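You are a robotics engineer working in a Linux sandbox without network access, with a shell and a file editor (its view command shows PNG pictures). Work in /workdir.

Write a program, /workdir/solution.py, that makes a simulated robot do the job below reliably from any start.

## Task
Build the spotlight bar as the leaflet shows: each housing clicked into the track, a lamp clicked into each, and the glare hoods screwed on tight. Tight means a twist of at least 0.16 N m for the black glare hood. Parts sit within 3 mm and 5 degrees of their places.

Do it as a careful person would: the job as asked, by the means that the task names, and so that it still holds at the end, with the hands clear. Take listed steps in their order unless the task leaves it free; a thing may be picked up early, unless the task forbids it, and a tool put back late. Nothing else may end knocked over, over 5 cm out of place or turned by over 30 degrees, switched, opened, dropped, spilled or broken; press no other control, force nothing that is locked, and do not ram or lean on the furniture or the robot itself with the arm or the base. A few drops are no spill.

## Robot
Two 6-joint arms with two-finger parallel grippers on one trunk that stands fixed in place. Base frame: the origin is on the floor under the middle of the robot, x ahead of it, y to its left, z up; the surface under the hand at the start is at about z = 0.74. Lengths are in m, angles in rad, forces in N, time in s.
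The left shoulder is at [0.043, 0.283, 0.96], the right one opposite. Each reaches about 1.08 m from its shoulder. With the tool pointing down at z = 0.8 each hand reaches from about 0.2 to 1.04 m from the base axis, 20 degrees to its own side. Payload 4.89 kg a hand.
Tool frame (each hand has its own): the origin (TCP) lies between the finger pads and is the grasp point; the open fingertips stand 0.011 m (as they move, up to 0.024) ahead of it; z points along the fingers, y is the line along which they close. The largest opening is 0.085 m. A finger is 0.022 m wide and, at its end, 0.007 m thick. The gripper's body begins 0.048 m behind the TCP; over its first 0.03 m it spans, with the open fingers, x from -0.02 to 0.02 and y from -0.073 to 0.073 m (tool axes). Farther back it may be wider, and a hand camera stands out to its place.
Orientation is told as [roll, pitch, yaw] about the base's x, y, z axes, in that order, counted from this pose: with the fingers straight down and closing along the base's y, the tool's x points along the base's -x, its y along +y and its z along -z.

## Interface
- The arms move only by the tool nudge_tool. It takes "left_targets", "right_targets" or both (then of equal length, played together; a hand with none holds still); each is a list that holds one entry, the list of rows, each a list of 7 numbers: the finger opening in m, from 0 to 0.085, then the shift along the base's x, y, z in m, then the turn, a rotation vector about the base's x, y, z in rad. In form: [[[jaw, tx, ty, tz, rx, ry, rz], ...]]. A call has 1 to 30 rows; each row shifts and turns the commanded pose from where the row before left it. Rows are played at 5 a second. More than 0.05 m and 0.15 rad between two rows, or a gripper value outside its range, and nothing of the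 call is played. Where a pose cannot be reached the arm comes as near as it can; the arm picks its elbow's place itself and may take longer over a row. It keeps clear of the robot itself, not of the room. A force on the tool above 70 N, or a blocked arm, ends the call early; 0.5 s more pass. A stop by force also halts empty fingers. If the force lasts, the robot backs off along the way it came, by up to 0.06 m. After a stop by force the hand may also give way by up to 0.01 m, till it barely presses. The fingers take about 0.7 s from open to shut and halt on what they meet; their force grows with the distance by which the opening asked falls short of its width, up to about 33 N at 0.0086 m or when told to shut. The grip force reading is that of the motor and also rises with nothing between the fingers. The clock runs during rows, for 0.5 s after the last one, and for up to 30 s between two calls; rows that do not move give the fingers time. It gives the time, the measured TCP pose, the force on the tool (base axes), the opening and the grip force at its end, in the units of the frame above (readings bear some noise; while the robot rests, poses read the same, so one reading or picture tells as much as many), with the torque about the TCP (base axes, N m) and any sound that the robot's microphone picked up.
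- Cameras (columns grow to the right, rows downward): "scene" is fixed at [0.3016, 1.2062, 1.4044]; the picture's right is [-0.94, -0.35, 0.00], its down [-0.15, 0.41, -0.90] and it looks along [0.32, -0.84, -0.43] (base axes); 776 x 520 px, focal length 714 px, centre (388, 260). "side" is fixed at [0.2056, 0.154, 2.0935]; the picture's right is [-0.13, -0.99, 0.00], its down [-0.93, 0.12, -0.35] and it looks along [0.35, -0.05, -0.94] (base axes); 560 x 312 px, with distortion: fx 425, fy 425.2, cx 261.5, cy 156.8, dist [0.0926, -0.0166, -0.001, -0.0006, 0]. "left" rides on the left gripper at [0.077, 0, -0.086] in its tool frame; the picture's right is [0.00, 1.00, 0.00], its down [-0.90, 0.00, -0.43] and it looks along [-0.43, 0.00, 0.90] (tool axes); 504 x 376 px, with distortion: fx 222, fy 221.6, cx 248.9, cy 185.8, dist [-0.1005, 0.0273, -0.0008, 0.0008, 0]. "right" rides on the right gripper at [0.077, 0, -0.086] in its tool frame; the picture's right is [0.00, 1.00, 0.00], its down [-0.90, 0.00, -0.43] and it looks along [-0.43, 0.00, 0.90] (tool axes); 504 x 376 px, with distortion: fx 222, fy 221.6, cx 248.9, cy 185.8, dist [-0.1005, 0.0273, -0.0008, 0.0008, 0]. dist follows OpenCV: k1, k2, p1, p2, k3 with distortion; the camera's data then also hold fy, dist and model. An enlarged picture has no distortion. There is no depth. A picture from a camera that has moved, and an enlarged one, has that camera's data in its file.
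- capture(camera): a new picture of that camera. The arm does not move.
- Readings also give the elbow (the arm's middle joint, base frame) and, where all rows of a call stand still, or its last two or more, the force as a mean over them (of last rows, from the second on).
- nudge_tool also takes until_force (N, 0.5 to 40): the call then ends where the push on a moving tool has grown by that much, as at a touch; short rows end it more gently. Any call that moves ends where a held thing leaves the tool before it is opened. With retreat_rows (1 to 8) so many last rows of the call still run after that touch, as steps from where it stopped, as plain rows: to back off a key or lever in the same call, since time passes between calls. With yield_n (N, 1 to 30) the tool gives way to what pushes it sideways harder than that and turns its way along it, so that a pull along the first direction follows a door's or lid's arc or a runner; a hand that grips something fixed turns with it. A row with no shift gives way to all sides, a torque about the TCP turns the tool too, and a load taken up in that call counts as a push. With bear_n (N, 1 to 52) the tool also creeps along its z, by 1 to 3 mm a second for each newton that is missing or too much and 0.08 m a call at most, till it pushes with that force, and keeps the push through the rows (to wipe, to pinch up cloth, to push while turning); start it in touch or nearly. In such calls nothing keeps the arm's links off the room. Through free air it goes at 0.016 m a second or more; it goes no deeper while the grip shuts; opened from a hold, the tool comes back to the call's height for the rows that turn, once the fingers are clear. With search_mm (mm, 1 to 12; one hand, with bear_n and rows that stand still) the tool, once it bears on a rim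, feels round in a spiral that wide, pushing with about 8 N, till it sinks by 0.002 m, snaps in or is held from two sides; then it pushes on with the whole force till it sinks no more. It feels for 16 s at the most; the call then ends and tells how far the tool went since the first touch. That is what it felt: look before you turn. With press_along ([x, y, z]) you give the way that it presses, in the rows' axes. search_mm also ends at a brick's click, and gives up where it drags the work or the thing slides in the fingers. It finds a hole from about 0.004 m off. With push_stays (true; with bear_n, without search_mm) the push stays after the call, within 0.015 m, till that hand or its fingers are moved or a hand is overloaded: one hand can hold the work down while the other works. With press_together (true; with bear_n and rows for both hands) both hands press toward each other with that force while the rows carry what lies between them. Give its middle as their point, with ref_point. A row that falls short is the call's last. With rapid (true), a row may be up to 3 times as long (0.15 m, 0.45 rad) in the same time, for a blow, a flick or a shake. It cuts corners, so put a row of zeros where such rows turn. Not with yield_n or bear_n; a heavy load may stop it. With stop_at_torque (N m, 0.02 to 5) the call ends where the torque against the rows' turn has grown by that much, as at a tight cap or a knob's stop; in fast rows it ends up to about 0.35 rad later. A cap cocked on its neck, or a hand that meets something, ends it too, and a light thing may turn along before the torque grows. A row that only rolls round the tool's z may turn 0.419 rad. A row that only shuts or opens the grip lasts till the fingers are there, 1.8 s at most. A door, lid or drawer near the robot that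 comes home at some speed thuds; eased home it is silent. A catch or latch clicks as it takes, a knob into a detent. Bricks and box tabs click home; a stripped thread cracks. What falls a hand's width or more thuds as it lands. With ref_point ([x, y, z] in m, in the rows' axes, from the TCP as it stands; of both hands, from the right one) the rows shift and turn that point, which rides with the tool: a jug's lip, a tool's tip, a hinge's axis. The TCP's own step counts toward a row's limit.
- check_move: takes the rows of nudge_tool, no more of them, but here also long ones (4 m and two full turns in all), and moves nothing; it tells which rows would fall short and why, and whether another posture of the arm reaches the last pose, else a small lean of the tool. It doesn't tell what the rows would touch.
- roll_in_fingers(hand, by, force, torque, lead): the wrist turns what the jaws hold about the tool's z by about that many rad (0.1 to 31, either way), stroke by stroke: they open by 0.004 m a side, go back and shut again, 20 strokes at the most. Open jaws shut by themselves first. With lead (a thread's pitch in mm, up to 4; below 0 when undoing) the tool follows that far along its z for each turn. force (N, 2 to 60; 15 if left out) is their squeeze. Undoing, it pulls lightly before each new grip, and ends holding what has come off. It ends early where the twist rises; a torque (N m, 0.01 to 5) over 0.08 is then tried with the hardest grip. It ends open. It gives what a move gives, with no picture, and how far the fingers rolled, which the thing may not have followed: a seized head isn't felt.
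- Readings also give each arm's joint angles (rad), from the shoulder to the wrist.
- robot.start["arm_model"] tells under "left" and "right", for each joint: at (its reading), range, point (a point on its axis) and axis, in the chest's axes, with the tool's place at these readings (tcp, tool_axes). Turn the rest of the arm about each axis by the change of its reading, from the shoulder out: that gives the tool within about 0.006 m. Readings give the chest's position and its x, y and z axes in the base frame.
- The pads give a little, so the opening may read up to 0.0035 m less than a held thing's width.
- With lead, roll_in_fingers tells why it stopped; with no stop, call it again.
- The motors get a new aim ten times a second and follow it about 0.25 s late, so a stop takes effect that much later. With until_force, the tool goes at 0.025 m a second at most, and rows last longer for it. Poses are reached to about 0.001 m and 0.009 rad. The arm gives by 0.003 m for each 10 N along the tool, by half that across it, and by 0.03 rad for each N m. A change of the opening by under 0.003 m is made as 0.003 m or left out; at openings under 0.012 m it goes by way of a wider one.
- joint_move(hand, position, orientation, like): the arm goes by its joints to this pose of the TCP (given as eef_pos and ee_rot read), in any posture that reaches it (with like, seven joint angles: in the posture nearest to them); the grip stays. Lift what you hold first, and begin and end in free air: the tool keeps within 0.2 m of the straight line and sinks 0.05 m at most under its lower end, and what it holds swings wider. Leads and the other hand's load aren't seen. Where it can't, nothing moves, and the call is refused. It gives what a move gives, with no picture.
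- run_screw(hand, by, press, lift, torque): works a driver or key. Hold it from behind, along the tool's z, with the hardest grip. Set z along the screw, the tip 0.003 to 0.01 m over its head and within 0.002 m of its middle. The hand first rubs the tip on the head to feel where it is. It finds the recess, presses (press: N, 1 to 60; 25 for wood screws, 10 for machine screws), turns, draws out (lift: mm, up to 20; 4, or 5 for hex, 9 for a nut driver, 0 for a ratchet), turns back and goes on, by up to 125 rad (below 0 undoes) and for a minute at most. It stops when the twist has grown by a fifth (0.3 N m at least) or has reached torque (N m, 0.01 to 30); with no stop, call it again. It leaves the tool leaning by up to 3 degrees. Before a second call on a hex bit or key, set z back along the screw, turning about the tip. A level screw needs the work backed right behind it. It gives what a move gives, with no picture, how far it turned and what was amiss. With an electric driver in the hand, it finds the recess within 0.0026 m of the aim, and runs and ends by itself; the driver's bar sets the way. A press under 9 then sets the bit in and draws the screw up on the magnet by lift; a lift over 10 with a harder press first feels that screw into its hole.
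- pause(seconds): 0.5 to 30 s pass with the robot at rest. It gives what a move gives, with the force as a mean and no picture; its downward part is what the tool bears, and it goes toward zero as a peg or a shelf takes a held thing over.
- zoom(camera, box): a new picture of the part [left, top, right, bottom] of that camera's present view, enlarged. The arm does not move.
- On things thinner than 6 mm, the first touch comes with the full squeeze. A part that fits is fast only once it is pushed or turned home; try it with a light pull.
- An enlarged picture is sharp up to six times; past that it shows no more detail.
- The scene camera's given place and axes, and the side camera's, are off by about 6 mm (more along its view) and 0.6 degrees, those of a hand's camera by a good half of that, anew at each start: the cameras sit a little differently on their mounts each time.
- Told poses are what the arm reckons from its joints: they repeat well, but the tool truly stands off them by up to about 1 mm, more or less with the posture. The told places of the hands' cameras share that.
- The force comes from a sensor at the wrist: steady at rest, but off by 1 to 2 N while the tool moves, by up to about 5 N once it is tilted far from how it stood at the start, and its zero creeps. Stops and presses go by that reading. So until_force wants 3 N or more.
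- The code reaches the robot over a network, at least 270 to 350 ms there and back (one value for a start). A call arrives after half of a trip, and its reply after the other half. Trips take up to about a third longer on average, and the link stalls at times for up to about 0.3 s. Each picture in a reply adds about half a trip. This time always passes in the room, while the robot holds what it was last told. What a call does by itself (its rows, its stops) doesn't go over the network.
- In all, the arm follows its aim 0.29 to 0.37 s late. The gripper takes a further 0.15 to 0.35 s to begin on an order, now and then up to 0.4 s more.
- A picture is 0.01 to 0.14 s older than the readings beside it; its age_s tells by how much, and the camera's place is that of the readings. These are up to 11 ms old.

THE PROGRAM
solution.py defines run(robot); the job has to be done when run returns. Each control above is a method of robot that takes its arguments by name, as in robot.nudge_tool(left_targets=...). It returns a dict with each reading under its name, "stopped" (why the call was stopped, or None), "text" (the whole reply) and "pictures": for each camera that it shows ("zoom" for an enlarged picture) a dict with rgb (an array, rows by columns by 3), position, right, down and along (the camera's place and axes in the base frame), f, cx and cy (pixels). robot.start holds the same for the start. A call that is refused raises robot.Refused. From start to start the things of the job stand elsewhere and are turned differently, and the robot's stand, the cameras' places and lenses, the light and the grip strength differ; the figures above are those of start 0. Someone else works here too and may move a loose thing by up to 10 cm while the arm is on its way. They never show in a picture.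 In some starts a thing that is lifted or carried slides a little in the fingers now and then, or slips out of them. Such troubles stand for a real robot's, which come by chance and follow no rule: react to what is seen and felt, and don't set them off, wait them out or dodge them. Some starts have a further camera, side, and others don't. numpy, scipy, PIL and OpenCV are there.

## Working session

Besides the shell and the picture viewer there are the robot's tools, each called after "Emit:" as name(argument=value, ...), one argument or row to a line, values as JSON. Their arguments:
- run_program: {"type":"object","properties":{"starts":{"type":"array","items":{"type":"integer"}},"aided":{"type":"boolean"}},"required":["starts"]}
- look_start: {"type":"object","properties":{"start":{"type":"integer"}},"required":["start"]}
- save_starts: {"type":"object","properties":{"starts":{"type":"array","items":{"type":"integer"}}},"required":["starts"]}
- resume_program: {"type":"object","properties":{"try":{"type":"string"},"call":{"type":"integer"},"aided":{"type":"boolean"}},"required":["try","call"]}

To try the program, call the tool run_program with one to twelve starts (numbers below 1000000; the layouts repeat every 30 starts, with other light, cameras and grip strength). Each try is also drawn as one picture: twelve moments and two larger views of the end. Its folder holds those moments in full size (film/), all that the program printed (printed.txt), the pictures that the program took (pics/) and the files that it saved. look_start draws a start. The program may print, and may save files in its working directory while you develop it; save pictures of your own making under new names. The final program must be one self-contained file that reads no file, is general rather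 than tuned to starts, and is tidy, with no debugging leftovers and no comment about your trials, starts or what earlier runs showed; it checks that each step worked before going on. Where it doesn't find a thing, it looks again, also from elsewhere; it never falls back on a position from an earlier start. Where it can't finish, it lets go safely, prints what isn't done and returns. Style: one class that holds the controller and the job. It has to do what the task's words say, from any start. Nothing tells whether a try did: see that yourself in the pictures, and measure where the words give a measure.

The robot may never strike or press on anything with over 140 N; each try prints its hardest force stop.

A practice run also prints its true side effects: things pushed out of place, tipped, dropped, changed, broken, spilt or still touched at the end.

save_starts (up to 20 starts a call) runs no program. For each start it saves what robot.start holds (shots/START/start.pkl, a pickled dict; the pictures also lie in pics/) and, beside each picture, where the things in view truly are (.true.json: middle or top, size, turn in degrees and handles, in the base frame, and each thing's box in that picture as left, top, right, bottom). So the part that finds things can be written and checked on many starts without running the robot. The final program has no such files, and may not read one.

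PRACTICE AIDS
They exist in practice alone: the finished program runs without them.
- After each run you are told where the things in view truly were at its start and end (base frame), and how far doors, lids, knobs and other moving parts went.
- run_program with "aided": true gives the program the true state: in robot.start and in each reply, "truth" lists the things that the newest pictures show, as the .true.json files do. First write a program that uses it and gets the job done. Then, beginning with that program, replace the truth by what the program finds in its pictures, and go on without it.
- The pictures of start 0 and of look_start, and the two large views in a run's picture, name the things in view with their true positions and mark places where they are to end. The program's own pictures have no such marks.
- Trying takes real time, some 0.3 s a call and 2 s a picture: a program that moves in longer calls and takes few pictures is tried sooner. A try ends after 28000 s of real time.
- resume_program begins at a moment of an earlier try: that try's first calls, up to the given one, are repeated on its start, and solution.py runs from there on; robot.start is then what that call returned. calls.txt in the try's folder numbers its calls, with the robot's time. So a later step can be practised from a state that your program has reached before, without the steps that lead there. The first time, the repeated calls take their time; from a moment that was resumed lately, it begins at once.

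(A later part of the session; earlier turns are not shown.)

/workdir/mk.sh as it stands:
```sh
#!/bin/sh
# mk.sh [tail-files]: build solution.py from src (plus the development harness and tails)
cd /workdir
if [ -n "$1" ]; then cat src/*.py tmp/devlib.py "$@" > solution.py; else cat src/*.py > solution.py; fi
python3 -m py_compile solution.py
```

Emit:
run_program(
  starts=[871,894,873,877,880,883,884,890,891,893,897,899],
)

```text
start 871: the program ran to its end; ended at 795 s after 290 calls; force stops 0; side effects: none; picture: runs/041_start871/film.png
truly, at the start (base frame, m): white lighting track middle [0.72, -0.079, 0.753], turned -85.0 degrees; white spot housing middle [0.591, 0.082, 0.762], turned 35.0 degrees; white spot housing middle [0.927, 0.185, 0.762], turned 21.0 degrees; white spot housing middle [0.807, 0.338, 0.762], turned 135.0 degrees; reflector lamp middle [0.524, -0.401, 0.782], turned -66.0 degrees; reflector lamp middle [0.586, -0.373, 0.782], turned -66.0 degrees; reflector lamp middle [0.648, -0.346, 0.782], turned -66.0 degrees; black glare hood middle [0.834, -0.057, 0.762], turned -160.0 degrees; black glare hood middle [0.56, -0.105, 0.762], turned 98.0 degrees; black glare hood middle [0.502, -0.218, 0.762], turned 14.0 degrees; wooden lamp block middle [0.586, -0.373, 0.757], turned -66.0 degrees
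truly, at the end (base frame, m): white lighting track middle [0.72, -0.079, 0.753], turned -85.0 degrees; white spot housing middle [0.72, -0.079, 0.8], turned 95.0 degrees; white spot housing middle [0.71, 0.045, 0.8], turned 95.0 degrees; white spot housing middle [0.73, -0.204, 0.8], turned 94.0 degrees; reflector lamp middle [0.524, -0.401, 0.782], turned -66.0 degrees; reflector lamp middle [0.586, -0.373, 0.782], turned -66.0 degrees; reflector lamp middle [0.648, -0.346, 0.782], turned -66.0 degrees; black glare hood middle [0.858, -0.02, 0.762], turned -139.0 degrees; black glare hood middle [0.56, -0.105, 0.762], turned 98.0 degrees; black glare hood middle [0.502, -0.218, 0.762], turned 14.0 degrees; wooden lamp block middle [0.586, -0.373, 0.757], turned -66.0 degrees
fast 3 calls 290 real 1632 | DROP housing 46 [0.696 0.054 0.834] | the housing!. | [66] fallen housing [0.6988 0.0809 0.8183] tilt 1 False False 0.92 any | DROP housing 74 [ 0.719 -0.108  0.836] | the housing!. | [95] fallen housing [ 0.7668 -0.1058  0.7711] tilt 101 False False 0.85 any | DROP housing 103 [ 0.726 -0.12   0.836] | the housing!. | [123] fallen hood [ 0.8578 -0.0218  0.7613] tilt 2 False False 0.83 any | [165] fallen housing [ 0.8086 -0.0499  0.7628] tilt 88 False False 0.85 any | [172] SET DOWN | DROP housing 173 [0.835 0.265 0.856] | the housing!. | [194] fallen housing [0.6623 0.2091 0.7626] tilt 90 False False 0.97 any | [217] SET DOWN | [238] PUSH FREE housing [ 0.809  -0.0497  0.7628] ('left', array([-0.  , -0.06,  0.  ])) | no housing could be taken. | [261] fallen housing [ 0.8047 -0.0843  0.7627] tilt 89 False False 0.88 any | [267] SET DOWN | Not done: 3 of the 3 lamps not clicked in. | Not done: 3 of the 3 hoods not screwed on.

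start 894: the program ran to its end; ended at 735 s after 273 calls; force stops 0; side effects: none; picture: runs/041_start894/film.png
truly, at the start (base frame, m): white lighting track middle [0.683, -0.092, 0.753], turned -179.0 degrees; white spot housing middle [0.715, 0.068, 0.762], turned 137.0 degrees; white spot housing middle [0.732, 0.22, 0.762], turned 31.0 degrees; white spot housing middle [0.794, 0.032, 0.762], turned 56.0 degrees; reflector lamp middle [0.627, -0.402, 0.782], turned -110.0 degrees; reflector lamp middle [0.691, -0.425, 0.782], turned -110.0 degrees; reflector lamp middle [0.755, -0.448, 0.782], turned -110.0 degrees; black glare hood middle [0.544, 0.051, 0.762], turned 111.0 degrees; black glare hood middle [0.425, -0.248, 0.762], turned 134.0 degrees; black glare hood middle [0.582, -0.284, 0.762], turned 49.0 degrees; wooden lamp block middle [0.691, -0.425, 0.757], turned -110.0 degrees
truly, at the end (base frame, m): white lighting track middle [0.683, -0.092, 0.753], turned -179.0 degrees; white spot housing middle [0.808, -0.089, 0.8], turned 1.0 degrees; white spot housing middle [0.558, -0.095, 0.8], turned 1.0 degrees; white spot housing middle [0.683, -0.092, 0.8], turned -179.0 degrees; reflector lamp middle [0.627, -0.402, 0.782], turned -110.0 degrees; reflector lamp middle [0.691, -0.425, 0.782], turned -110.0 degrees; reflector lamp middle [0.755, -0.448, 0.782], turned -110.0 degrees; black glare hood middle [0.544, 0.051, 0.762], turned 111.0 degrees; black glare hood middle [0.425, -0.248, 0.762], turned 134.0 degrees; black glare hood middle [0.582, -0.284, 0.762], turned 49.0 degrees
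fast 3 calls 273 real 1515 | [61] SET DOWN | DROP housing 63 [0.548 0.18  0.763] | the housing!. | [84] fallen housing [0.6005 0.174  0.7625] tilt 90 False False 0.92 any | DROP housing 92 [ 0.682 -0.092  0.837] | the housing!. | [112] fallen housing [ 0.6802 -0.0612  0.7704] tilt 99 False False 0.87 any | DROP housing 120 [ 0.808 -0.087  0.835] | the housing!. | [140] fallen housing [ 0.8072 -0.1185  0.7693] tilt 99 False False 0.91 any | DROP housing 150 [ 0.79  -0.091  0.833] | the housing!. | [171] fallen housing [0.7569 0.016  0.7627] tilt 74 False False 0.87 any | the housing doesn't go into its seat. | [232] SET DOWN | Not done: 3 of the 3 lamps not clicked in. | Not done: 3 of the 3 hoods not screwed on.

start 873: the program ran to its end; ended at 644 s after 239 calls; force stops 0; side effects: none; picture: runs/041_start873/film.png
truly, at the start (base frame, m): white lighting track middle [0.518, -0.156, 0.753], turned 180.0 degrees; white spot housing middle [0.724, 0.122, 0.762], turned 64.0 degrees; white spot housing middle [0.653, 0.299, 0.762], turned 59.0 degrees; white spot housing middle [0.51, 0.189, 0.762], turned -6.0 degrees; reflector lamp middle [0.688, -0.353, 0.782], turned -55.0 degrees; reflector lamp middle [0.743, -0.314, 0.782], turned -55.0 degrees; reflector lamp middle [0.799, -0.275, 0.782], turned -55.0 degrees; black glare hood middle [0.56, -0.044, 0.762], turned 132.0 degrees; black glare hood middle [0.572, -0.4, 0.762], turned -9.0 degrees; black glare hood middle [0.676, -0.026, 0.762], turned 154.0 degrees; wooden lamp block middle [0.743, -0.314, 0.757], turned -55.0 degrees
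truly, at the end (base frame, m): white lighting track middle [0.518, -0.156, 0.753], turned 180.0 degrees; white spot housing middle [0.643, -0.156, 0.8], turned 180.0 degrees; white spot housing middle [0.393, -0.156, 0.8], turned 0.0 degrees; white spot housing middle [0.518, -0.156, 0.8], turned -180.0 degrees; reflector lamp middle [0.688, -0.353, 0.782], turned -55.0 degrees; reflector lamp middle [0.743, -0.314, 0.782], turned -55.0 degrees; reflector lamp middle [0.799, -0.275, 0.782], turned -55.0 degrees; black glare hood middle [0.548, -0.026, 0.762], turned 149.0 degrees; black glare hood middle [0.572, -0.4, 0.762], turned -9.0 degrees; black glare hood middle [0.677, -0.025, 0.762], turned 154.0 degrees
fast 3 calls 239 real 1170 | DROP housing 61 [ 0.518 -0.156  0.834] | the housing!. | [81] fallen housing [ 0.5252 -0.189   0.7691] tilt 101 False False 0.9 any | DROP housing 88 [ 0.526 -0.135  0.859] | the housing!. | [110] fallen housing [ 0.6204 -0.0618  0.762 ] tilt 90 False False 0.94 any | DROP housing 118 [ 0.634 -0.025  0.831] | the housing!. | [139] fallen housing [ 0.8326 -0.066   0.762 ] tilt 90 False False 0.96 any | a hood isn't where it was. | [166] SET DOWN | DROP housing 167 [0.548 0.096 0.832] | the housing!. | [189] fallen housing [0.5911 0.1121 0.762 ] tilt 89 False False 0.93 any | [215] SET DOWN | Not done: 3 of the 3 lamps not clicked in. | Not done: 3 of the 3 hoods not screwed on.

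start 877: the program ran to its end; ended at 650 s after 224 calls; force stops 0; side effects: none; picture: runs/041_start877/film.png
truly, at the start (base frame, m): white lighting track middle [0.657, -0.144, 0.753], turned -2.0 degrees; white spot housing middle [0.845, -0.005, 0.762], turned -146.0 degrees; white spot housing middle [0.776, 0.111, 0.762], turned 91.0 degrees; white spot housing middle [0.868, 0.256, 0.762], turned -116.0 degrees; reflector lamp middle [0.763, -0.316, 0.782], turned -84.0 degrees; reflector lamp middle [0.831, -0.308, 0.782], turned -84.0 degrees; reflector lamp middle [0.898, -0.301, 0.782], turned -84.0 degrees; black glare hood middle [0.577, 0.145, 0.762], turned 74.0 degrees; black glare hood middle [0.581, -0.007, 0.762], turned 11.0 degrees; black glare hood middle [0.715, 0.008, 0.762], turned -130.0 degrees; wooden lamp block middle [0.831, -0.308, 0.757], turned -84.0 degrees
truly, at the end (base frame, m): white lighting track middle [0.658, -0.144, 0.753], turned -2.0 degrees; white spot housing middle [0.783, -0.149, 0.8], turned -2.0 degrees; white spot housing middle [0.658, -0.144, 0.8], turned 178.0 degrees; white spot housing middle [0.533, -0.14, 0.8], turned -2.0 degrees; reflector lamp middle [0.763, -0.316, 0.782], turned -84.0 degrees; reflector lamp middle [0.831, -0.308, 0.782], turned -84.0 degrees; reflector lamp middle [0.898, -0.301, 0.782], turned -84.0 degrees; black glare hood middle [0.577, 0.145, 0.762], turned 74.0 degrees; black glare hood middle [0.581, -0.007, 0.762], turned 11.0 degrees; black glare hood middle [0.715, 0.008, 0.762], turned -130.0 degrees
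fast 3 calls 224 real 1297 | DROP housing 66 [ 0.704 -0.113  0.843] | the housing!. | [87] fallen housing [ 0.7325 -0.0635  0.791 ] tilt 0 False False 0.93 any | DROP housing 96 [ 0.782 -0.148  0.835] | the housing!. | [116] fallen housing [ 0.7842 -0.1186  0.7692] tilt 99 False False 0.9 any | DROP housing 128 [ 0.783 -0.147  0.77 ] | the housing!. | [149] fallen housing [ 0.783  -0.1493  0.8013] tilt 0 True False 0.94 any | [149] PUSH IN 2 | the housing isn't where it was. | [176] fallen housing [0.8387 0.0818 0.7626] tilt 89 False False 0.98 any | [183] SET DOWN | DROP housing 184 [0.81  0.149 0.832] | the housing!. | [205] fallen housing [0.8048 0.0763 0.7619] tilt 89 False False 0.95 any | Not done: 3 of the 3 lamps not clicked in. | Not done: 3 of the 3 hoods not screwed on.

start 880: the program ran to its end; ended at 419 s after 144 calls; force stops 0; side effects: none; picture: runs/041_start880/film.png
truly, at the start (base frame, m): white lighting track middle [0.86, -0.101, 0.753], turned -99.0 degrees; white spot housing middle [0.48, 0.18, 0.762], turned -124.0 degrees; white spot housing middle [0.686, 0.34, 0.762], turned -41.0 degrees; white spot housing middle [0.937, 0.255, 0.762], turned -37.0 degrees; reflector lamp middle [0.653, -0.398, 0.782], turned -80.0 degrees; reflector lamp middle [0.72, -0.387, 0.782], turned -80.0 degrees; reflector lamp middle [0.787, -0.376, 0.782], turned -80.0 degrees; black glare hood middle [0.665, -0.043, 0.762], turned 80.0 degrees; black glare hood middle [0.72, -0.187, 0.762], turned -173.0 degrees; black glare hood middle [0.583, -0.012, 0.762], turned -3.0 degrees; wooden lamp block middle [0.72, -0.387, 0.757], turned -80.0 degrees
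truly, at the end (base frame, m): white lighting track middle [0.86, -0.101, 0.753], turned -99.0 degrees; white spot housing middle [0.86, -0.101, 0.8], turned 81.0 degrees; white spot housing middle [0.879, 0.022, 0.8], turned 81.0 degrees; white spot housing middle [0.84, -0.225, 0.8], turned 81.0 degrees; reflector lamp middle [0.653, -0.398, 0.782], turned -80.0 degrees; reflector lamp middle [0.72, -0.387, 0.782], turned -80.0 degrees; reflector lamp middle [0.787, -0.376, 0.782], turned -80.0 degrees; black glare hood middle [0.665, -0.043, 0.762], turned 80.0 degrees; black glare hood middle [0.72, -0.187, 0.762], turned -173.0 degrees; black glare hood middle [0.583, -0.012, 0.762], turned -3.0 degrees
fast 3 calls 144 real 697 | the housing!. | [64] fallen housing [0.4678 0.16   0.7625] tilt 90 False False 0.91 any | DROP housing 88 [0.918 0.201 0.845] | the housing!. | [109] fallen housing [0.8658 0.1477 0.7645] tilt 74 False False 0.96 any | Not done: 3 of the 3 lamps not clicked in. | Not done: 3 of the 3 hoods not screwed on.

start 883: the program ran to its end; ended at 549 s after 204 calls; force stops 0; side effects: none; picture: runs/041_start883/film.png
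truly, at the start (base frame, m): white lighting track middle [0.743, 0.12, 0.753], turned -92.0 degrees; white spot housing middle [0.689, 0.383, 0.762], turned -177.0 degrees; white spot housing middle [0.869, 0.228, 0.762], turned 145.0 degrees; white spot housing middle [0.554, 0.216, 0.762], turned 42.0 degrees; reflector lamp middle [0.716, -0.181, 0.782], turned -98.0 degrees; reflector lamp middle [0.784, -0.191, 0.782], turned -98.0 degrees; reflector lamp middle [0.851, -0.201, 0.782], turned -98.0 degrees; black glare hood middle [0.677, 0.473, 0.762], turned -174.0 degrees; black glare hood middle [0.562, 0.105, 0.762], turned 14.0 degrees; black glare hood middle [0.49, 0.355, 0.762], turned 106.0 degrees; wooden lamp block middle [0.784, -0.191, 0.757], turned -98.0 degrees
truly, at the end (base frame, m): white lighting track middle [0.743, 0.12, 0.753], turned -92.0 degrees; white spot housing middle [0.748, 0.245, 0.8], turned 87.0 degrees; white spot housing middle [0.743, 0.12, 0.8], turned 87.0 degrees; white spot housing middle [0.738, -0.005, 0.8], turned -92.0 degrees; reflector lamp middle [0.716, -0.181, 0.782], turned -98.0 degrees; reflector lamp middle [0.784, -0.191, 0.782], turned -98.0 degrees; reflector lamp middle [0.851, -0.201, 0.782], turned -98.0 degrees; black glare hood middle [0.677, 0.473, 0.762], turned -174.0 degrees; black glare hood middle [0.562, 0.105, 0.762], turned 14.0 degrees; black glare hood middle [0.49, 0.355, 0.762], turned 106.0 degrees
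fast 3 calls 204 real 1076 | DROP housing 47 [0.731 0.248 0.834] | the housing!. | [67] fallen housing [0.6167 0.1913 0.7626] tilt 89 False False 0.96 any | DROP housing 79 [ 0.738 -0.005  0.787] | the housing!. | [100] fallen housing [ 0.7371 -0.0043  0.8016] tilt 0 True False 0.9 any | [100] PUSH IN 0 | DROP housing 118 [0.748 0.246 0.771] | the housing!. | [139] fallen housing [0.7486 0.2451 0.8015] tilt 0 True False 0.88 any | [139] PUSH IN 2 | [155] SET DOWN | DROP housing 156 [0.634 0.082 0.893] | the housing!. | [176] fallen housing [0.6582 0.0616 0.7658] tilt 74 False False 0.9 any | [182] SET DOWN | Not done: 3 of the 3 lamps not clicked in. | Not done: 3 of the 3 hoods not screwed on.

start 884: the program ran to its end; ended at 619 s after 215 calls; force stops 0; side effects: none; picture: runs/041_start884/film.png
truly, at the start (base frame, m): white lighting track middle [0.826, 0.091, 0.753], turned -94.0 degrees; white spot housing middle [0.49, 0.148, 0.762], turned 27.0 degrees; white spot housing middle [0.7, 0.281, 0.762], turned -179.0 degrees; white spot housing middle [0.701, 0.155, 0.762], turned 8.0 degrees; reflector lamp middle [0.668, -0.25, 0.782], turned -114.0 degrees; reflector lamp middle [0.73, -0.278, 0.782], turned -114.0 degrees; reflector lamp middle [0.792, -0.306, 0.782], turned -114.0 degrees; black glare hood middle [0.442, 0.313, 0.762], turned 4.0 degrees; black glare hood middle [0.407, -0.046, 0.762], turned 158.0 degrees; black glare hood middle [0.686, -0.037, 0.762], turned 38.0 degrees; wooden lamp block middle [0.73, -0.278, 0.757], turned -114.0 degrees
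truly, at the end (base frame, m): white lighting track middle [0.826, 0.091, 0.753], turned -93.0 degrees; white spot housing middle [0.833, 0.216, 0.8], turned 87.0 degrees; white spot housing middle [0.818, -0.034, 0.8], turned -93.0 degrees; white spot housing middle [0.826, 0.091, 0.8], turned 87.0 degrees; reflector lamp middle [0.668, -0.25, 0.782], turned -114.0 degrees; reflector lamp middle [0.73, -0.278, 0.782], turned -114.0 degrees; reflector lamp middle [0.792, -0.306, 0.782], turned -114.0 degrees; black glare hood middle [0.442, 0.313, 0.762], turned 4.0 degrees; black glare hood middle [0.407, -0.046, 0.762], turned 158.0 degrees; black glare hood middle [0.686, -0.037, 0.762], turned 38.0 degrees
fast 3 calls 215 real 1447 | DROP housing 62 [0.789 0.131 0.832] | the housing!. | [124] fallen housing [0.8171 0.0971 0.7799] tilt 55 False False 0.84 any | DROP housing 132 [ 0.82  -0.033  0.838] | the housing!. | [152] fallen housing [ 0.7887 -0.0318  0.7696] tilt 99 False False 0.85 any | [174] SET DOWN | DROP housing 175 [ 0.61  -0.047  0.855] | the housing!. | [196] fallen housing [ 0.6185 -0.0176  0.7631] tilt 90 False False 0.87 any | Not done: 3 of the 3 lamps not clicked in. | Not done: 3 of the 3 hoods not screwed on.

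start 890: the program ran to its end; ended at 902 s after 330 calls; force stops 0; side effects: none; picture: runs/041_start890/film.png
truly, at the start (base frame, m): white lighting track middle [0.666, -0.109, 0.753], turned -91.0 degrees; white spot housing middle [0.498, -0.007, 0.762], turned 48.0 degrees; white spot housing middle [0.799, -0.155, 0.762], turned 108.0 degrees; white spot housing middle [0.785, 0.037, 0.762], turned -120.0 degrees; reflector lamp middle [0.7, -0.363, 0.782], turned -95.0 degrees; reflector lamp middle [0.768, -0.369, 0.782], turned -95.0 degrees; reflector lamp middle [0.835, -0.375, 0.782], turned -95.0 degrees; black glare hood middle [0.732, 0.148, 0.762], turned 108.0 degrees; black glare hood middle [0.542, 0.221, 0.762], turned 8.0 degrees; black glare hood middle [0.776, -0.272, 0.762], turned 169.0 degrees; wooden lamp block middle [0.768, -0.369, 0.757], turned -95.0 degrees
truly, at the end (base frame, m): white lighting track middle [0.666, -0.11, 0.753], turned -91.0 degrees; white spot housing middle [0.666, -0.11, 0.8], turned -91.0 degrees; white spot housing middle [0.665, -0.235, 0.8], turned 89.0 degrees; white spot housing middle [0.668, 0.015, 0.8], turned -91.0 degrees; reflector lamp middle [0.7, -0.363, 0.782], turned -95.0 degrees; reflector lamp middle [0.768, -0.369, 0.782], turned -95.0 degrees; reflector lamp middle [0.835, -0.375, 0.782], turned -95.0 degrees; black glare hood middle [0.732, 0.148, 0.762], turned 108.0 degrees; black glare hood middle [0.539, 0.226, 0.762], turned 10.0 degrees; black glare hood middle [0.776, -0.272, 0.762], turned 169.0 degrees
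fast 3 calls 330 real 1782 | DROP housing 46 [0.537 0.033 0.835] | the housing!. | [67] fallen housing [ 0.5414 -0.1109  0.7639] tilt 73 False False 0.93 any | DROP housing 92 [ 0.668 -0.228  0.888] | the housing!. | [155] fallen housing [ 0.6244 -0.2318  0.7709] tilt 102 False False 0.89 any | DROP housing 164 [ 0.661 -0.01   0.901] | the housing!. | [184] fallen housing [ 0.5914 -0.0055  0.7622] tilt 91 False False 0.85 any | DROP housing 191 [ 0.648 -0.117  0.939] | the housing!. | [254] fallen housing [0.6055 0.1865 0.7638] tilt 75 False False 0.92 any | the housing!. | [279] fallen housing [0.6164 0.1842 0.7623] tilt 90 False False 0.94 any | [306] SET DOWN | Not done: 3 of the 3 lamps not clicked in. | Not done: 3 of the 3 hoods not screwed on.

start 891: the program ran to its end; ended at 735 s after 249 calls; force stops 0; side effects: none; picture: runs/041_start891/film.png
truly, at the start (base frame, m): white lighting track middle [0.722, 0.106, 0.753], turned -97.0 degrees; white spot housing middle [0.741, 0.463, 0.762], turned 38.0 degrees; white spot housing middle [0.498, 0.213, 0.762], turned -169.0 degrees; white spot housing middle [0.948, 0.429, 0.762], turned 179.0 degrees; reflector lamp middle [0.692, -0.24, 0.782], turned -53.0 degrees; reflector lamp middle [0.746, -0.199, 0.782], turned -53.0 degrees; reflector lamp middle [0.801, -0.159, 0.782], turned -53.0 degrees; black glare hood middle [0.842, 0.207, 0.762], turned -92.0 degrees; black glare hood middle [0.462, 0.089, 0.762], turned -18.0 degrees; black glare hood middle [0.6, 0.126, 0.762], turned -49.0 degrees; wooden lamp block middle [0.746, -0.199, 0.757], turned -53.0 degrees
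truly, at the end (base frame, m): white lighting track middle [0.722, 0.107, 0.753], turned -97.0 degrees; white spot housing middle [0.738, 0.231, 0.8], turned 83.0 degrees; white spot housing middle [0.706, -0.017, 0.8], turned -97.0 degrees; white spot housing middle [0.722, 0.107, 0.8], turned 83.0 degrees; reflector lamp middle [0.692, -0.24, 0.782], turned -53.0 degrees; reflector lamp middle [0.746, -0.199, 0.782], turned -53.0 degrees; reflector lamp middle [0.801, -0.159, 0.782], turned -53.0 degrees; black glare hood middle [0.842, 0.207, 0.762], turned -92.0 degrees; black glare hood middle [0.462, 0.089, 0.762], turned -18.0 degrees; black glare hood middle [0.558, 0.141, 0.762], turned -64.0 degrees
fast 3 calls 249 real 1497 | DROP housing 62 [0.679 0.106 0.832] | the housing!. | [82] fallen housing [0.6115 0.0959 0.7645] tilt 74 False False 0.86 any | [82] fallen hood [0.5584 0.1403 0.7627] tilt 0 False False 0.93 any | DROP housing 90 [0.764 0.11  0.851] | the housing!. | [110] fallen housing [0.7008 0.1796 0.7847] tilt 122 False False 0.89 any | [117] SET DOWN | DROP housing 118 [0.587 0.103 0.859] | the housing!. | [139] fallen housing [0.6203 0.0686 0.7647] tilt 73 False False 0.93 any | [163] SET DOWN | the housing isn't where it was. | [188] fallen housing [ 0.565  -0.0232  0.7709] tilt 101 False False 0.98 any | [194] SET DOWN | DROP housing 195 [ 0.544 -0.077  0.846] | the housing!. | [217] fallen housing [0.6372 0.0058 0.7627] tilt 90 False False 0.9 any | [225] SET DOWN | Not done: 3 of the 3 lamps not clicked in. | Not done: 3 of the 3 hoods not screwed on.

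start 893: the program ran to its end; ended at 778 s after 282 calls; force stops 0; side effects: none; picture: runs/041_start893/film.png
truly, at the start (base frame, m): white lighting track middle [0.77, 0.075, 0.753], turned -90.0 degrees; white spot housing middle [0.885, 0.098, 0.762], turned -32.0 degrees; white spot housing middle [0.91, 0.471, 0.762], turned -168.0 degrees; white spot housing middle [0.598, 0.472, 0.762], turned 1.0 degrees; reflector lamp middle [0.612, -0.183, 0.782], turned -94.0 degrees; reflector lamp middle [0.68, -0.187, 0.782], turned -94.0 degrees; reflector lamp middle [0.748, -0.192, 0.782], turned -94.0 degrees; black glare hood middle [0.728, 0.337, 0.762], turned 176.0 degrees; black glare hood middle [0.614, 0.223, 0.762], turned 122.0 degrees; black glare hood middle [0.646, 0.002, 0.762], turned -45.0 degrees; wooden lamp block middle [0.68, -0.187, 0.757], turned -94.0 degrees
truly, at the end (base frame, m): white lighting track middle [0.77, 0.075, 0.753], turned -90.0 degrees; white spot housing middle [0.77, -0.05, 0.8], turned 90.0 degrees; white spot housing middle [0.77, 0.2, 0.8], turned 90.0 degrees; white spot housing middle [0.77, 0.075, 0.8], turned 90.0 degrees; reflector lamp middle [0.612, -0.183, 0.782], turned -94.0 degrees; reflector lamp middle [0.68, -0.187, 0.782], turned -94.0 degrees; reflector lamp middle [0.748, -0.192, 0.782], turned -94.0 degrees; black glare hood middle [0.728, 0.337, 0.762], turned 176.0 degrees; black glare hood middle [0.614, 0.223, 0.762], turned 122.0 degrees; black glare hood middle [0.646, 0.002, 0.762], turned -45.0 degrees
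fast 3 calls 282 real 1704 | DROP housing 63 [0.768 0.076 0.888] | the housing!. | [125] fallen housing [0.8218 0.0746 0.7688] tilt 97 False False 0.81 any | [131] SET DOWN | DROP housing 132 [0.575 0.094 0.833] | the housing!. | [154] fallen housing [0.652  0.0748 0.7622] tilt 89 False False 0.97 any | [154] fallen housing [0.8349 0.0644 0.7645] tilt 77 False False 0.9 any | DROP housing 166 [0.769 0.076 0.77 ] | the housing!. | [229] fallen housing [0.7697 0.0762 0.8009] tilt 0 True False 0.94 any | [229] PUSH IN 1 | [242] SET DOWN | DROP housing 243 [0.479 0.09  0.833] | the housing!. | [264] fallen housing [0.5273 0.055  0.7654] tilt 73 False False 0.93 any | Not done: 3 of the 3 lamps not clicked in. | Not done: 3 of the 3 hoods not screwed on.

start 897: the program ran to its end; ended at 680 s after 245 calls; force stops 0; side effects: none; picture: runs/041_start897/film.png
truly, at the start (base frame, m): white lighting track middle [0.672, 0.014, 0.753], turned -87.0 degrees; white spot housing middle [0.457, 0.219, 0.762], turned -130.0 degrees; white spot housing middle [0.645, 0.334, 0.762], turned -145.0 degrees; white spot housing middle [0.914, 0.292, 0.762], turned -176.0 degrees; reflector lamp middle [0.639, -0.364, 0.782], turned -75.0 degrees; reflector lamp middle [0.705, -0.347, 0.782], turned -75.0 degrees; reflector lamp middle [0.771, -0.33, 0.782], turned -75.0 degrees; black glare hood middle [0.454, -0.136, 0.762], turned -161.0 degrees; black glare hood middle [0.574, 0.006, 0.762], turned -84.0 degrees; black glare hood middle [0.788, 0.03, 0.762], turned -117.0 degrees; wooden lamp block middle [0.705, -0.347, 0.757], turned -75.0 degrees; leaflet middle [0.959, -0.025, 0.873], turned -90.0 degrees
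truly, at the end (base frame, m): white lighting track middle [0.672, 0.014, 0.753], turned -87.0 degrees; white spot housing middle [0.678, -0.111, 0.8], turned -87.0 degrees; white spot housing middle [0.672, 0.014, 0.8], turned 93.0 degrees; white spot housing middle [0.666, 0.139, 0.8], turned 92.0 degrees; reflector lamp middle [0.639, -0.364, 0.782], turned -75.0 degrees; reflector lamp middle [0.705, -0.347, 0.782], turned -75.0 degrees; reflector lamp middle [0.771, -0.33, 0.782], turned -75.0 degrees; black glare hood middle [0.454, -0.136, 0.762], turned -161.0 degrees; black glare hood middle [0.574, 0.006, 0.762], turned -84.0 degrees; black glare hood middle [0.802, 0.046, 0.762], turned -124.0 degrees
fast 3 calls 245 real 1340 | DROP housing 47 [0.702 0.146 0.831] | the housing!. | [67] fallen housing [0.7714 0.1946 0.7632] tilt 91 False False 0.88 any | DROP housing 74 [ 0.628 -0.066  0.835] | the housing!. | [137] fallen housing [ 0.5165 -0.0653  0.7618] tilt 90 False False 0.93 any | DROP housing 145 [0.671 0.025 0.834] | the housing!. | [165] fallen housing [ 0.7698 -0.0166  0.7631] tilt 89 False False 0.88 any | [205] SET DOWN | DROP housing 206 [0.414 0.051 0.852] | the housing!. | [227] fallen housing [0.3601 0.0366 0.7653] tilt 73 False False 0.92 any | Not done: 3 of the 3 lamps not clicked in. | Not done: 3 of the 3 hoods not screwed on.

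start 899: the program ran to its end; ended at 595 s after 222 calls; force stops 0; side effects: none; picture: runs/041_start899/film.png
truly, at the start (base frame, m): white lighting track middle [0.672, -0.051, 0.753], turned -88.0 degrees; white spot housing middle [0.374, 0.12, 0.762], turned -36.0 degrees; white spot housing middle [0.539, 0.32, 0.762], turned -17.0 degrees; white spot housing middle [0.774, -0.06, 0.762], turned -175.0 degrees; reflector lamp middle [0.684, -0.36, 0.782], turned -85.0 degrees; reflector lamp middle [0.752, -0.353, 0.782], turned -85.0 degrees; reflector lamp middle [0.819, -0.347, 0.782], turned -85.0 degrees; black glare hood middle [0.552, 0.181, 0.762], turned -11.0 degrees; black glare hood middle [0.545, 0.011, 0.762], turned -56.0 degrees; black glare hood middle [0.729, -0.441, 0.762], turned 178.0 degrees; wooden lamp block middle [0.752, -0.353, 0.757], turned -85.0 degrees
truly, at the end (base frame, m): white lighting track middle [0.672, -0.05, 0.753], turned -88.0 degrees; white spot housing middle [0.667, 0.075, 0.8], turned 92.0 degrees; white spot housing middle [0.672, -0.05, 0.8], turned 92.0 degrees; white spot housing middle [0.676, -0.175, 0.8], turned -88.0 degrees; reflector lamp middle [0.684, -0.36, 0.782], turned -85.0 degrees; reflector lamp middle [0.752, -0.353, 0.782], turned -85.0 degrees; reflector lamp middle [0.819, -0.347, 0.782], turned -85.0 degrees; black glare hood middle [0.552, 0.181, 0.762], turned -11.0 degrees; black glare hood middle [0.544, 0.012, 0.762], turned -57.0 degrees; black glare hood middle [0.729, -0.441, 0.762], turned 178.0 degrees
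fast 3 calls 222 real 1051 | DROP housing 46 [0.667 0.074 0.837] | the housing!. | [66] fallen housing [0.6954 0.0732 0.7691] tilt 99 False False 0.91 any | DROP housing 90 [ 0.732 -0.152  0.875] | the housing!. | [110] fallen housing [ 0.7807 -0.0417  0.7625] tilt 90 False False 0.94 any | [117] SET DOWN | DROP housing 118 [0.38  0.095 0.832] | the housing!. | [139] fallen housing [0.4225 0.0805 0.7625] tilt 90 False False 0.95 any | [163] SET DOWN | DROP housing 174 [ 0.599 -0.17   0.827] | the housing!. | [195] fallen housing [ 0.5496 -0.0674  0.7625] tilt 89 False False 0.89 any | [201] SET DOWN | Not done: 3 of the 3 lamps not clicked in. | Not done: 3 of the 3 hoods not screwed on.
```

```bash
cd /workdir; ./mk.sh; awk -F'[][]' '$2>=170 && $2<=245' runs/041_start894/log.txt | cut -c1-190
```

```text
[171] fallen housing [0.7569 0.016  0.7627] tilt 74 False False 0.87 any
[171] stock True table 0.74 trac[0.683, -0.092, 0.753] leaf[0.922, -0.126, 0.762] hood[0.582, -0.284, 0.762] hood[0.425, -0.249, 0.762] hood[0.544, 0.051, 0.762] lamp[0.692, -0.425, 0.782] l
[171] PICK housing right 0.95 [0.742  0.0218 0.7735] 0.063
[173] sight housing [0.99] [0.7565 0.0167 0.763 ] 73
[173] sight housing [0.99] [0.7565 0.0167 0.7632] 73
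[179] load housing [-1.8  2.6 -4.3] [-0.241 -0.002 -0.006] [0.76, 0.38, 0.51, 0.8, 0.74, 0.71, 0.64, 0.31, 0.36, 0.41, 0.09, 0.11, 0.12, 0.53, 0.45, 0.32]
[180] bar [-0.   0.5 -0.1] -0.0 share 0.85
[181] bar [-0.1 -0.4  0.2] 0.0004 share 0.98
[183] left 16.4 [ 1.1 -3.2  0.1]
[184] left 16.4 [ 0.4 -3.5  0.5]
[187] load housing [-0.  -0.4  0.1] [-0.002 -0.001 -0.002] [0.82, 0.82, 0.77, 0.75, 0.82, 0.82, 0.82, 0.72, 0.78, 0.78, 0.61, 0.6, 0.5, 0.64, 0.66, 0.78]
[188] bar [ 0.3  0.4 -0.2] -0.0011 share 0.97
[189] bar [-0.2 -0.   0.1] -0.0004 share 0.97
[193] left 16.8 [ 1.2 -2.8 -0.2]
[194] left 16.8 [ 1.6 -2.5 -0.4]
[197] load housing [ 0.1 -0.1  0. ] [-0.001 -0.     0.   ] [0.8, 0.82, 0.75, 0.75, 0.8, 0.82, 0.82, 0.72, 0.78, 0.76, 0.6, 0.6, 0.5, 0.64, 0.67, 0.78]
[198] bar [ 0.1  0.2 -0.1] 0.0009 share 1.0
[199] bar [-0.1  0.   0. ] -0.0002 share 0.9
[202] left 15.9 [ 1.1 -3.2 -0.1]
[203] left 15.3 [-0.8 -2.3  0.6]
[206] load housing [-0.   0.5  0.1] [-0.    -0.     0.001] [0.8, 0.8, 0.75, 0.75, 0.82, 0.82, 0.82, 0.72, 0.78, 0.76, 0.6, 0.61, 0.5, 0.63, 0.46, 0.32]
[207] bar [ 0.1 -0.4 -0.1] 0.0015 share 1.0
[208] bar [-0.   0.   0.1] -0.0001 share 0.93
[211] left 16.7 [ 1.6 -3.2 -0.2]
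[212] left 16.6 [ 1.3 -2.7  0. ]
[215] load housing [-0.  0. -0.] [-0.001 -0.     0.   ] [0.82, 0.82, 0.75, 0.73, 0.82, 0.82, 0.82, 0.72, 0.75, 0.78, 0.61, 0.61, 0.5, 0.62, 0.45, 0.39]
[216] bar [-0.2  0.4 -0.1] -0.0008 share 0.97
[217] bar [-0.  -0.1  0.1] 0.0002 share 0.93
[219] left 17.0 [ 1.4 -3.   0. ]
[220] left 17.0 [ 1.5 -2.   0.9]
[223] load housing [-0.  -0.1  0. ] [-0.     0.001 -0.001] [0.82, 0.82, 0.75, 0.73, 0.82, 0.82, 0.82, 0.72, 0.78, 0.78, 0.61, 0.62, 0.5, 0.63, 0.63, 0.37]
[224] bar [ 0.1  0.4 -0.1] -0.0005 share 0.97
[225] bar [-0.  -0.   0.1] -0.0007 share 0.9
[229] left 16.9 [ 0.9 -2.7 -0.3]
[230] left 16.9 [ 1.  -2.6  0. ]
[231] RECOVER
[232] SET DOWN
[236] PICK housing left 0.79 [ 0.6783 -0.0425  0.7725] 0.063
[239] sight housing [0.84] [ 0.6801 -0.0614  0.7702] 98
[239] sight housing [0.72, 0.78] [ 0.6799 -0.059   0.7702] 100
[245] load housing [ 0.4 -1.5 -2.5] [-0.002 -0.001  0.098] [1.0]
```

```bash
cd /workdir; ./mk.sh; cmp solution.py tmp/clean_041.py && echo same; cat src/a_head.py; python3 -m pyflakes solution.py 2>&1 | head; grep -n -i -E "open\(|pickle|truth|debug|trial|start [0-9]" solution.py
```

```text
same
"""Builds the spotlight bar: three housings into the track, a lamp into each, three hoods on top."""
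import contextlib
import functools
import itertools
from types import SimpleNamespace

import cv2
import numpy as np
from scipy import ndimage, optimize
from scipy.spatial.transform import Rotation

MM = 0.001
HANDS = ("left", "right")
X, Y, Z = np.eye(3)
DOWN = np.diag([-1.0, 1.0, -1.0])


def unit(v):
    v = np.asarray(v, float)
    return v / np.maximum(np.linalg.norm(v, axis=-1, keepdims=True), 1e-12)


def turn(vector):
    return cv2.Rodrigues(np.array(vector, float))[0]


def turn_vector(rotation):
    return Rotation.from_matrix(rotation).as_rotvec()


def frame(place=(0, 0, 0), rotation=np.eye(3)):
    pose = np.eye(4)
    pose[:3, :3], pose[:3, 3] = rotation, place
    return pose


def inverse(pose):
    return frame(-pose[:3, :3].T @ pose[:3, 3], pose[:3, :3].T)


def carry(pose, points):
    return np.asarray(points) @ pose[:3, :3].T + pose[:3, 3]


def shifted(pose, by):
    return frame(pose[:3, 3] + by, pose[:3, :3])


def straightened(pose):
    """The pose without the rounding errors that its axes have gathered."""
    return frame(pose[:3, 3], Rotation.from_matrix(pose[:3, :3]).as_matrix())


def spun(pose, angle):
    return pose @ frame(rotation=turn(Z * angle))


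def angle_between(a, b):
    return np.arccos(np.clip((np.sum(a[:3, :3] * b[:3, :3]) - 1) / 2, -1, 1))


def wrap(angle):
    return (angle + np.pi) % (2 * np.pi) - np.pi


def to_box(points, low, high):
    """Signed distance from points to a box whose corners are given in mm."""
    low, high = np.multiply(low, MM), np.multiply(high, MM)
    q = np.abs(points - (low + high) / 2) - (high - low) / 2
    return np.linalg.norm(np.maximum(q, 0), axis=-1) + np.minimum(q.max(-1), 0)


def to_drum(points, radius, low, high):
    """Signed distance from points to a cylinder round z whose measures are given in mm."""
    out = np.hypot(points[..., 0], points[..., 1]) - radius * MM
    up = np.abs(points[..., 2] - (low + high) / 2 * MM) - (high - low) / 2 * MM
    return np.hypot(np.maximum(out, 0), np.maximum(up, 0)) + np.minimum(np.maximum(out, up), 0)


# An edge sample is a row of: point, tangent, the normals of its two faces, rounding radius, how
# it shows, tone (+1 where the part is the brighter side, -1 the darker, 0 either) and colour.
# It shows as an outline, or else where the cosine of the view onto its first face is at least so much.
OUTLINE, FACE, HEAD_ON = 0.0, 0.15, 0.6
RED, GREEN, BLUE, COOL = range(4)
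CHANNELS = np.float32([[1, 0, 0, -0.9], [0, 1, 0, 0], [0, 0, 1, 1.5]])


def edge_rows(points, tangents, first, second, radius, *traits):
    count = len(points)
    columns = [np.broadcast_to(v, (count, 3)) for v in (points * MM, tangents, first, second)]
    return np.hstack(columns + [np.tile([radius * MM, *traits], (count, 1))])


def straight_edge(a, b, count, first, second, *traits, radius=0.0):
    a, b = np.array(a, float), np.array(b, float)
    points = a + np.outer((np.arange(count) + 1.0) / (count + 1), b - a)
    return edge_rows(points, unit(b - a), first, second, radius, *traits)


def round_edge(radius, z, count, first, second, *traits, middle=(0, 0)):
    """A circle round z; the normals of its faces are given as (outward, upward)."""
    angle = np.arange(count) * 2 * np.pi / count
    out = np.outer(np.cos(angle), X) + np.outer(np.sin(angle), Y)
    normals = [unit(out * n[0] + Z * n[1]) for n in (first, second)]
    return edge_rows(out * radius + [*middle, z], np.cross(Z, out), *normals, 0.0, *traits)


def barrel_edges(low, high, count, *traits):
    """The sides of a cylinder or cone round z whose ends are given as (radius, z)."""
    edges, half = [], np.pi / 48
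    slope = (low[0] - high[0]) / (high[1] - low[1])
    for angle in np.arange(48) * 2 * half:
        first, out, second = (turn(Z * (angle + aside)) @ X for aside in (-half, 0, half))
        edges.append(straight_edge(out * low[0] + Z * low[1], out * high[0] + Z * high[1], count,
                                   unit(first + Z * slope), unit(second + Z * slope), OUTLINE, *traits))
    return edges


def flat_edges(middle, half, counts, *traits):
    """The border of a level rectangle."""
    edges = []
    for (out, along, count), side in itertools.product(((Y, X, counts[0]), (X, Y, counts[1])), (-1, 1)):
        centre = middle + side * out * [*half, 0]
        reach = along * [*half, 0]
        edges.append(straight_edge(centre - reach, centre + reach, count, Z, side * out, FACE, *traits))
    return edges


def box_edges(middle, half, counts, rounding, *traits):
    edges, half = [], np.array(half, float)
    for i, s, t in itertools.product(range(3), (-1, 1), (-1, 1)):
        along, first, second = np.roll(np.eye(3), -i, axis=0) * [[1], [s], [t]]
        centre = middle + (first + second) * (half - rounding)
        edges.append(straight_edge(centre - along * half, centre + along * half, counts[i], first, second,
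                                   OUTLINE, *traits, radius=rounding))
    return edges
python3.13: No module named pyflakes
```

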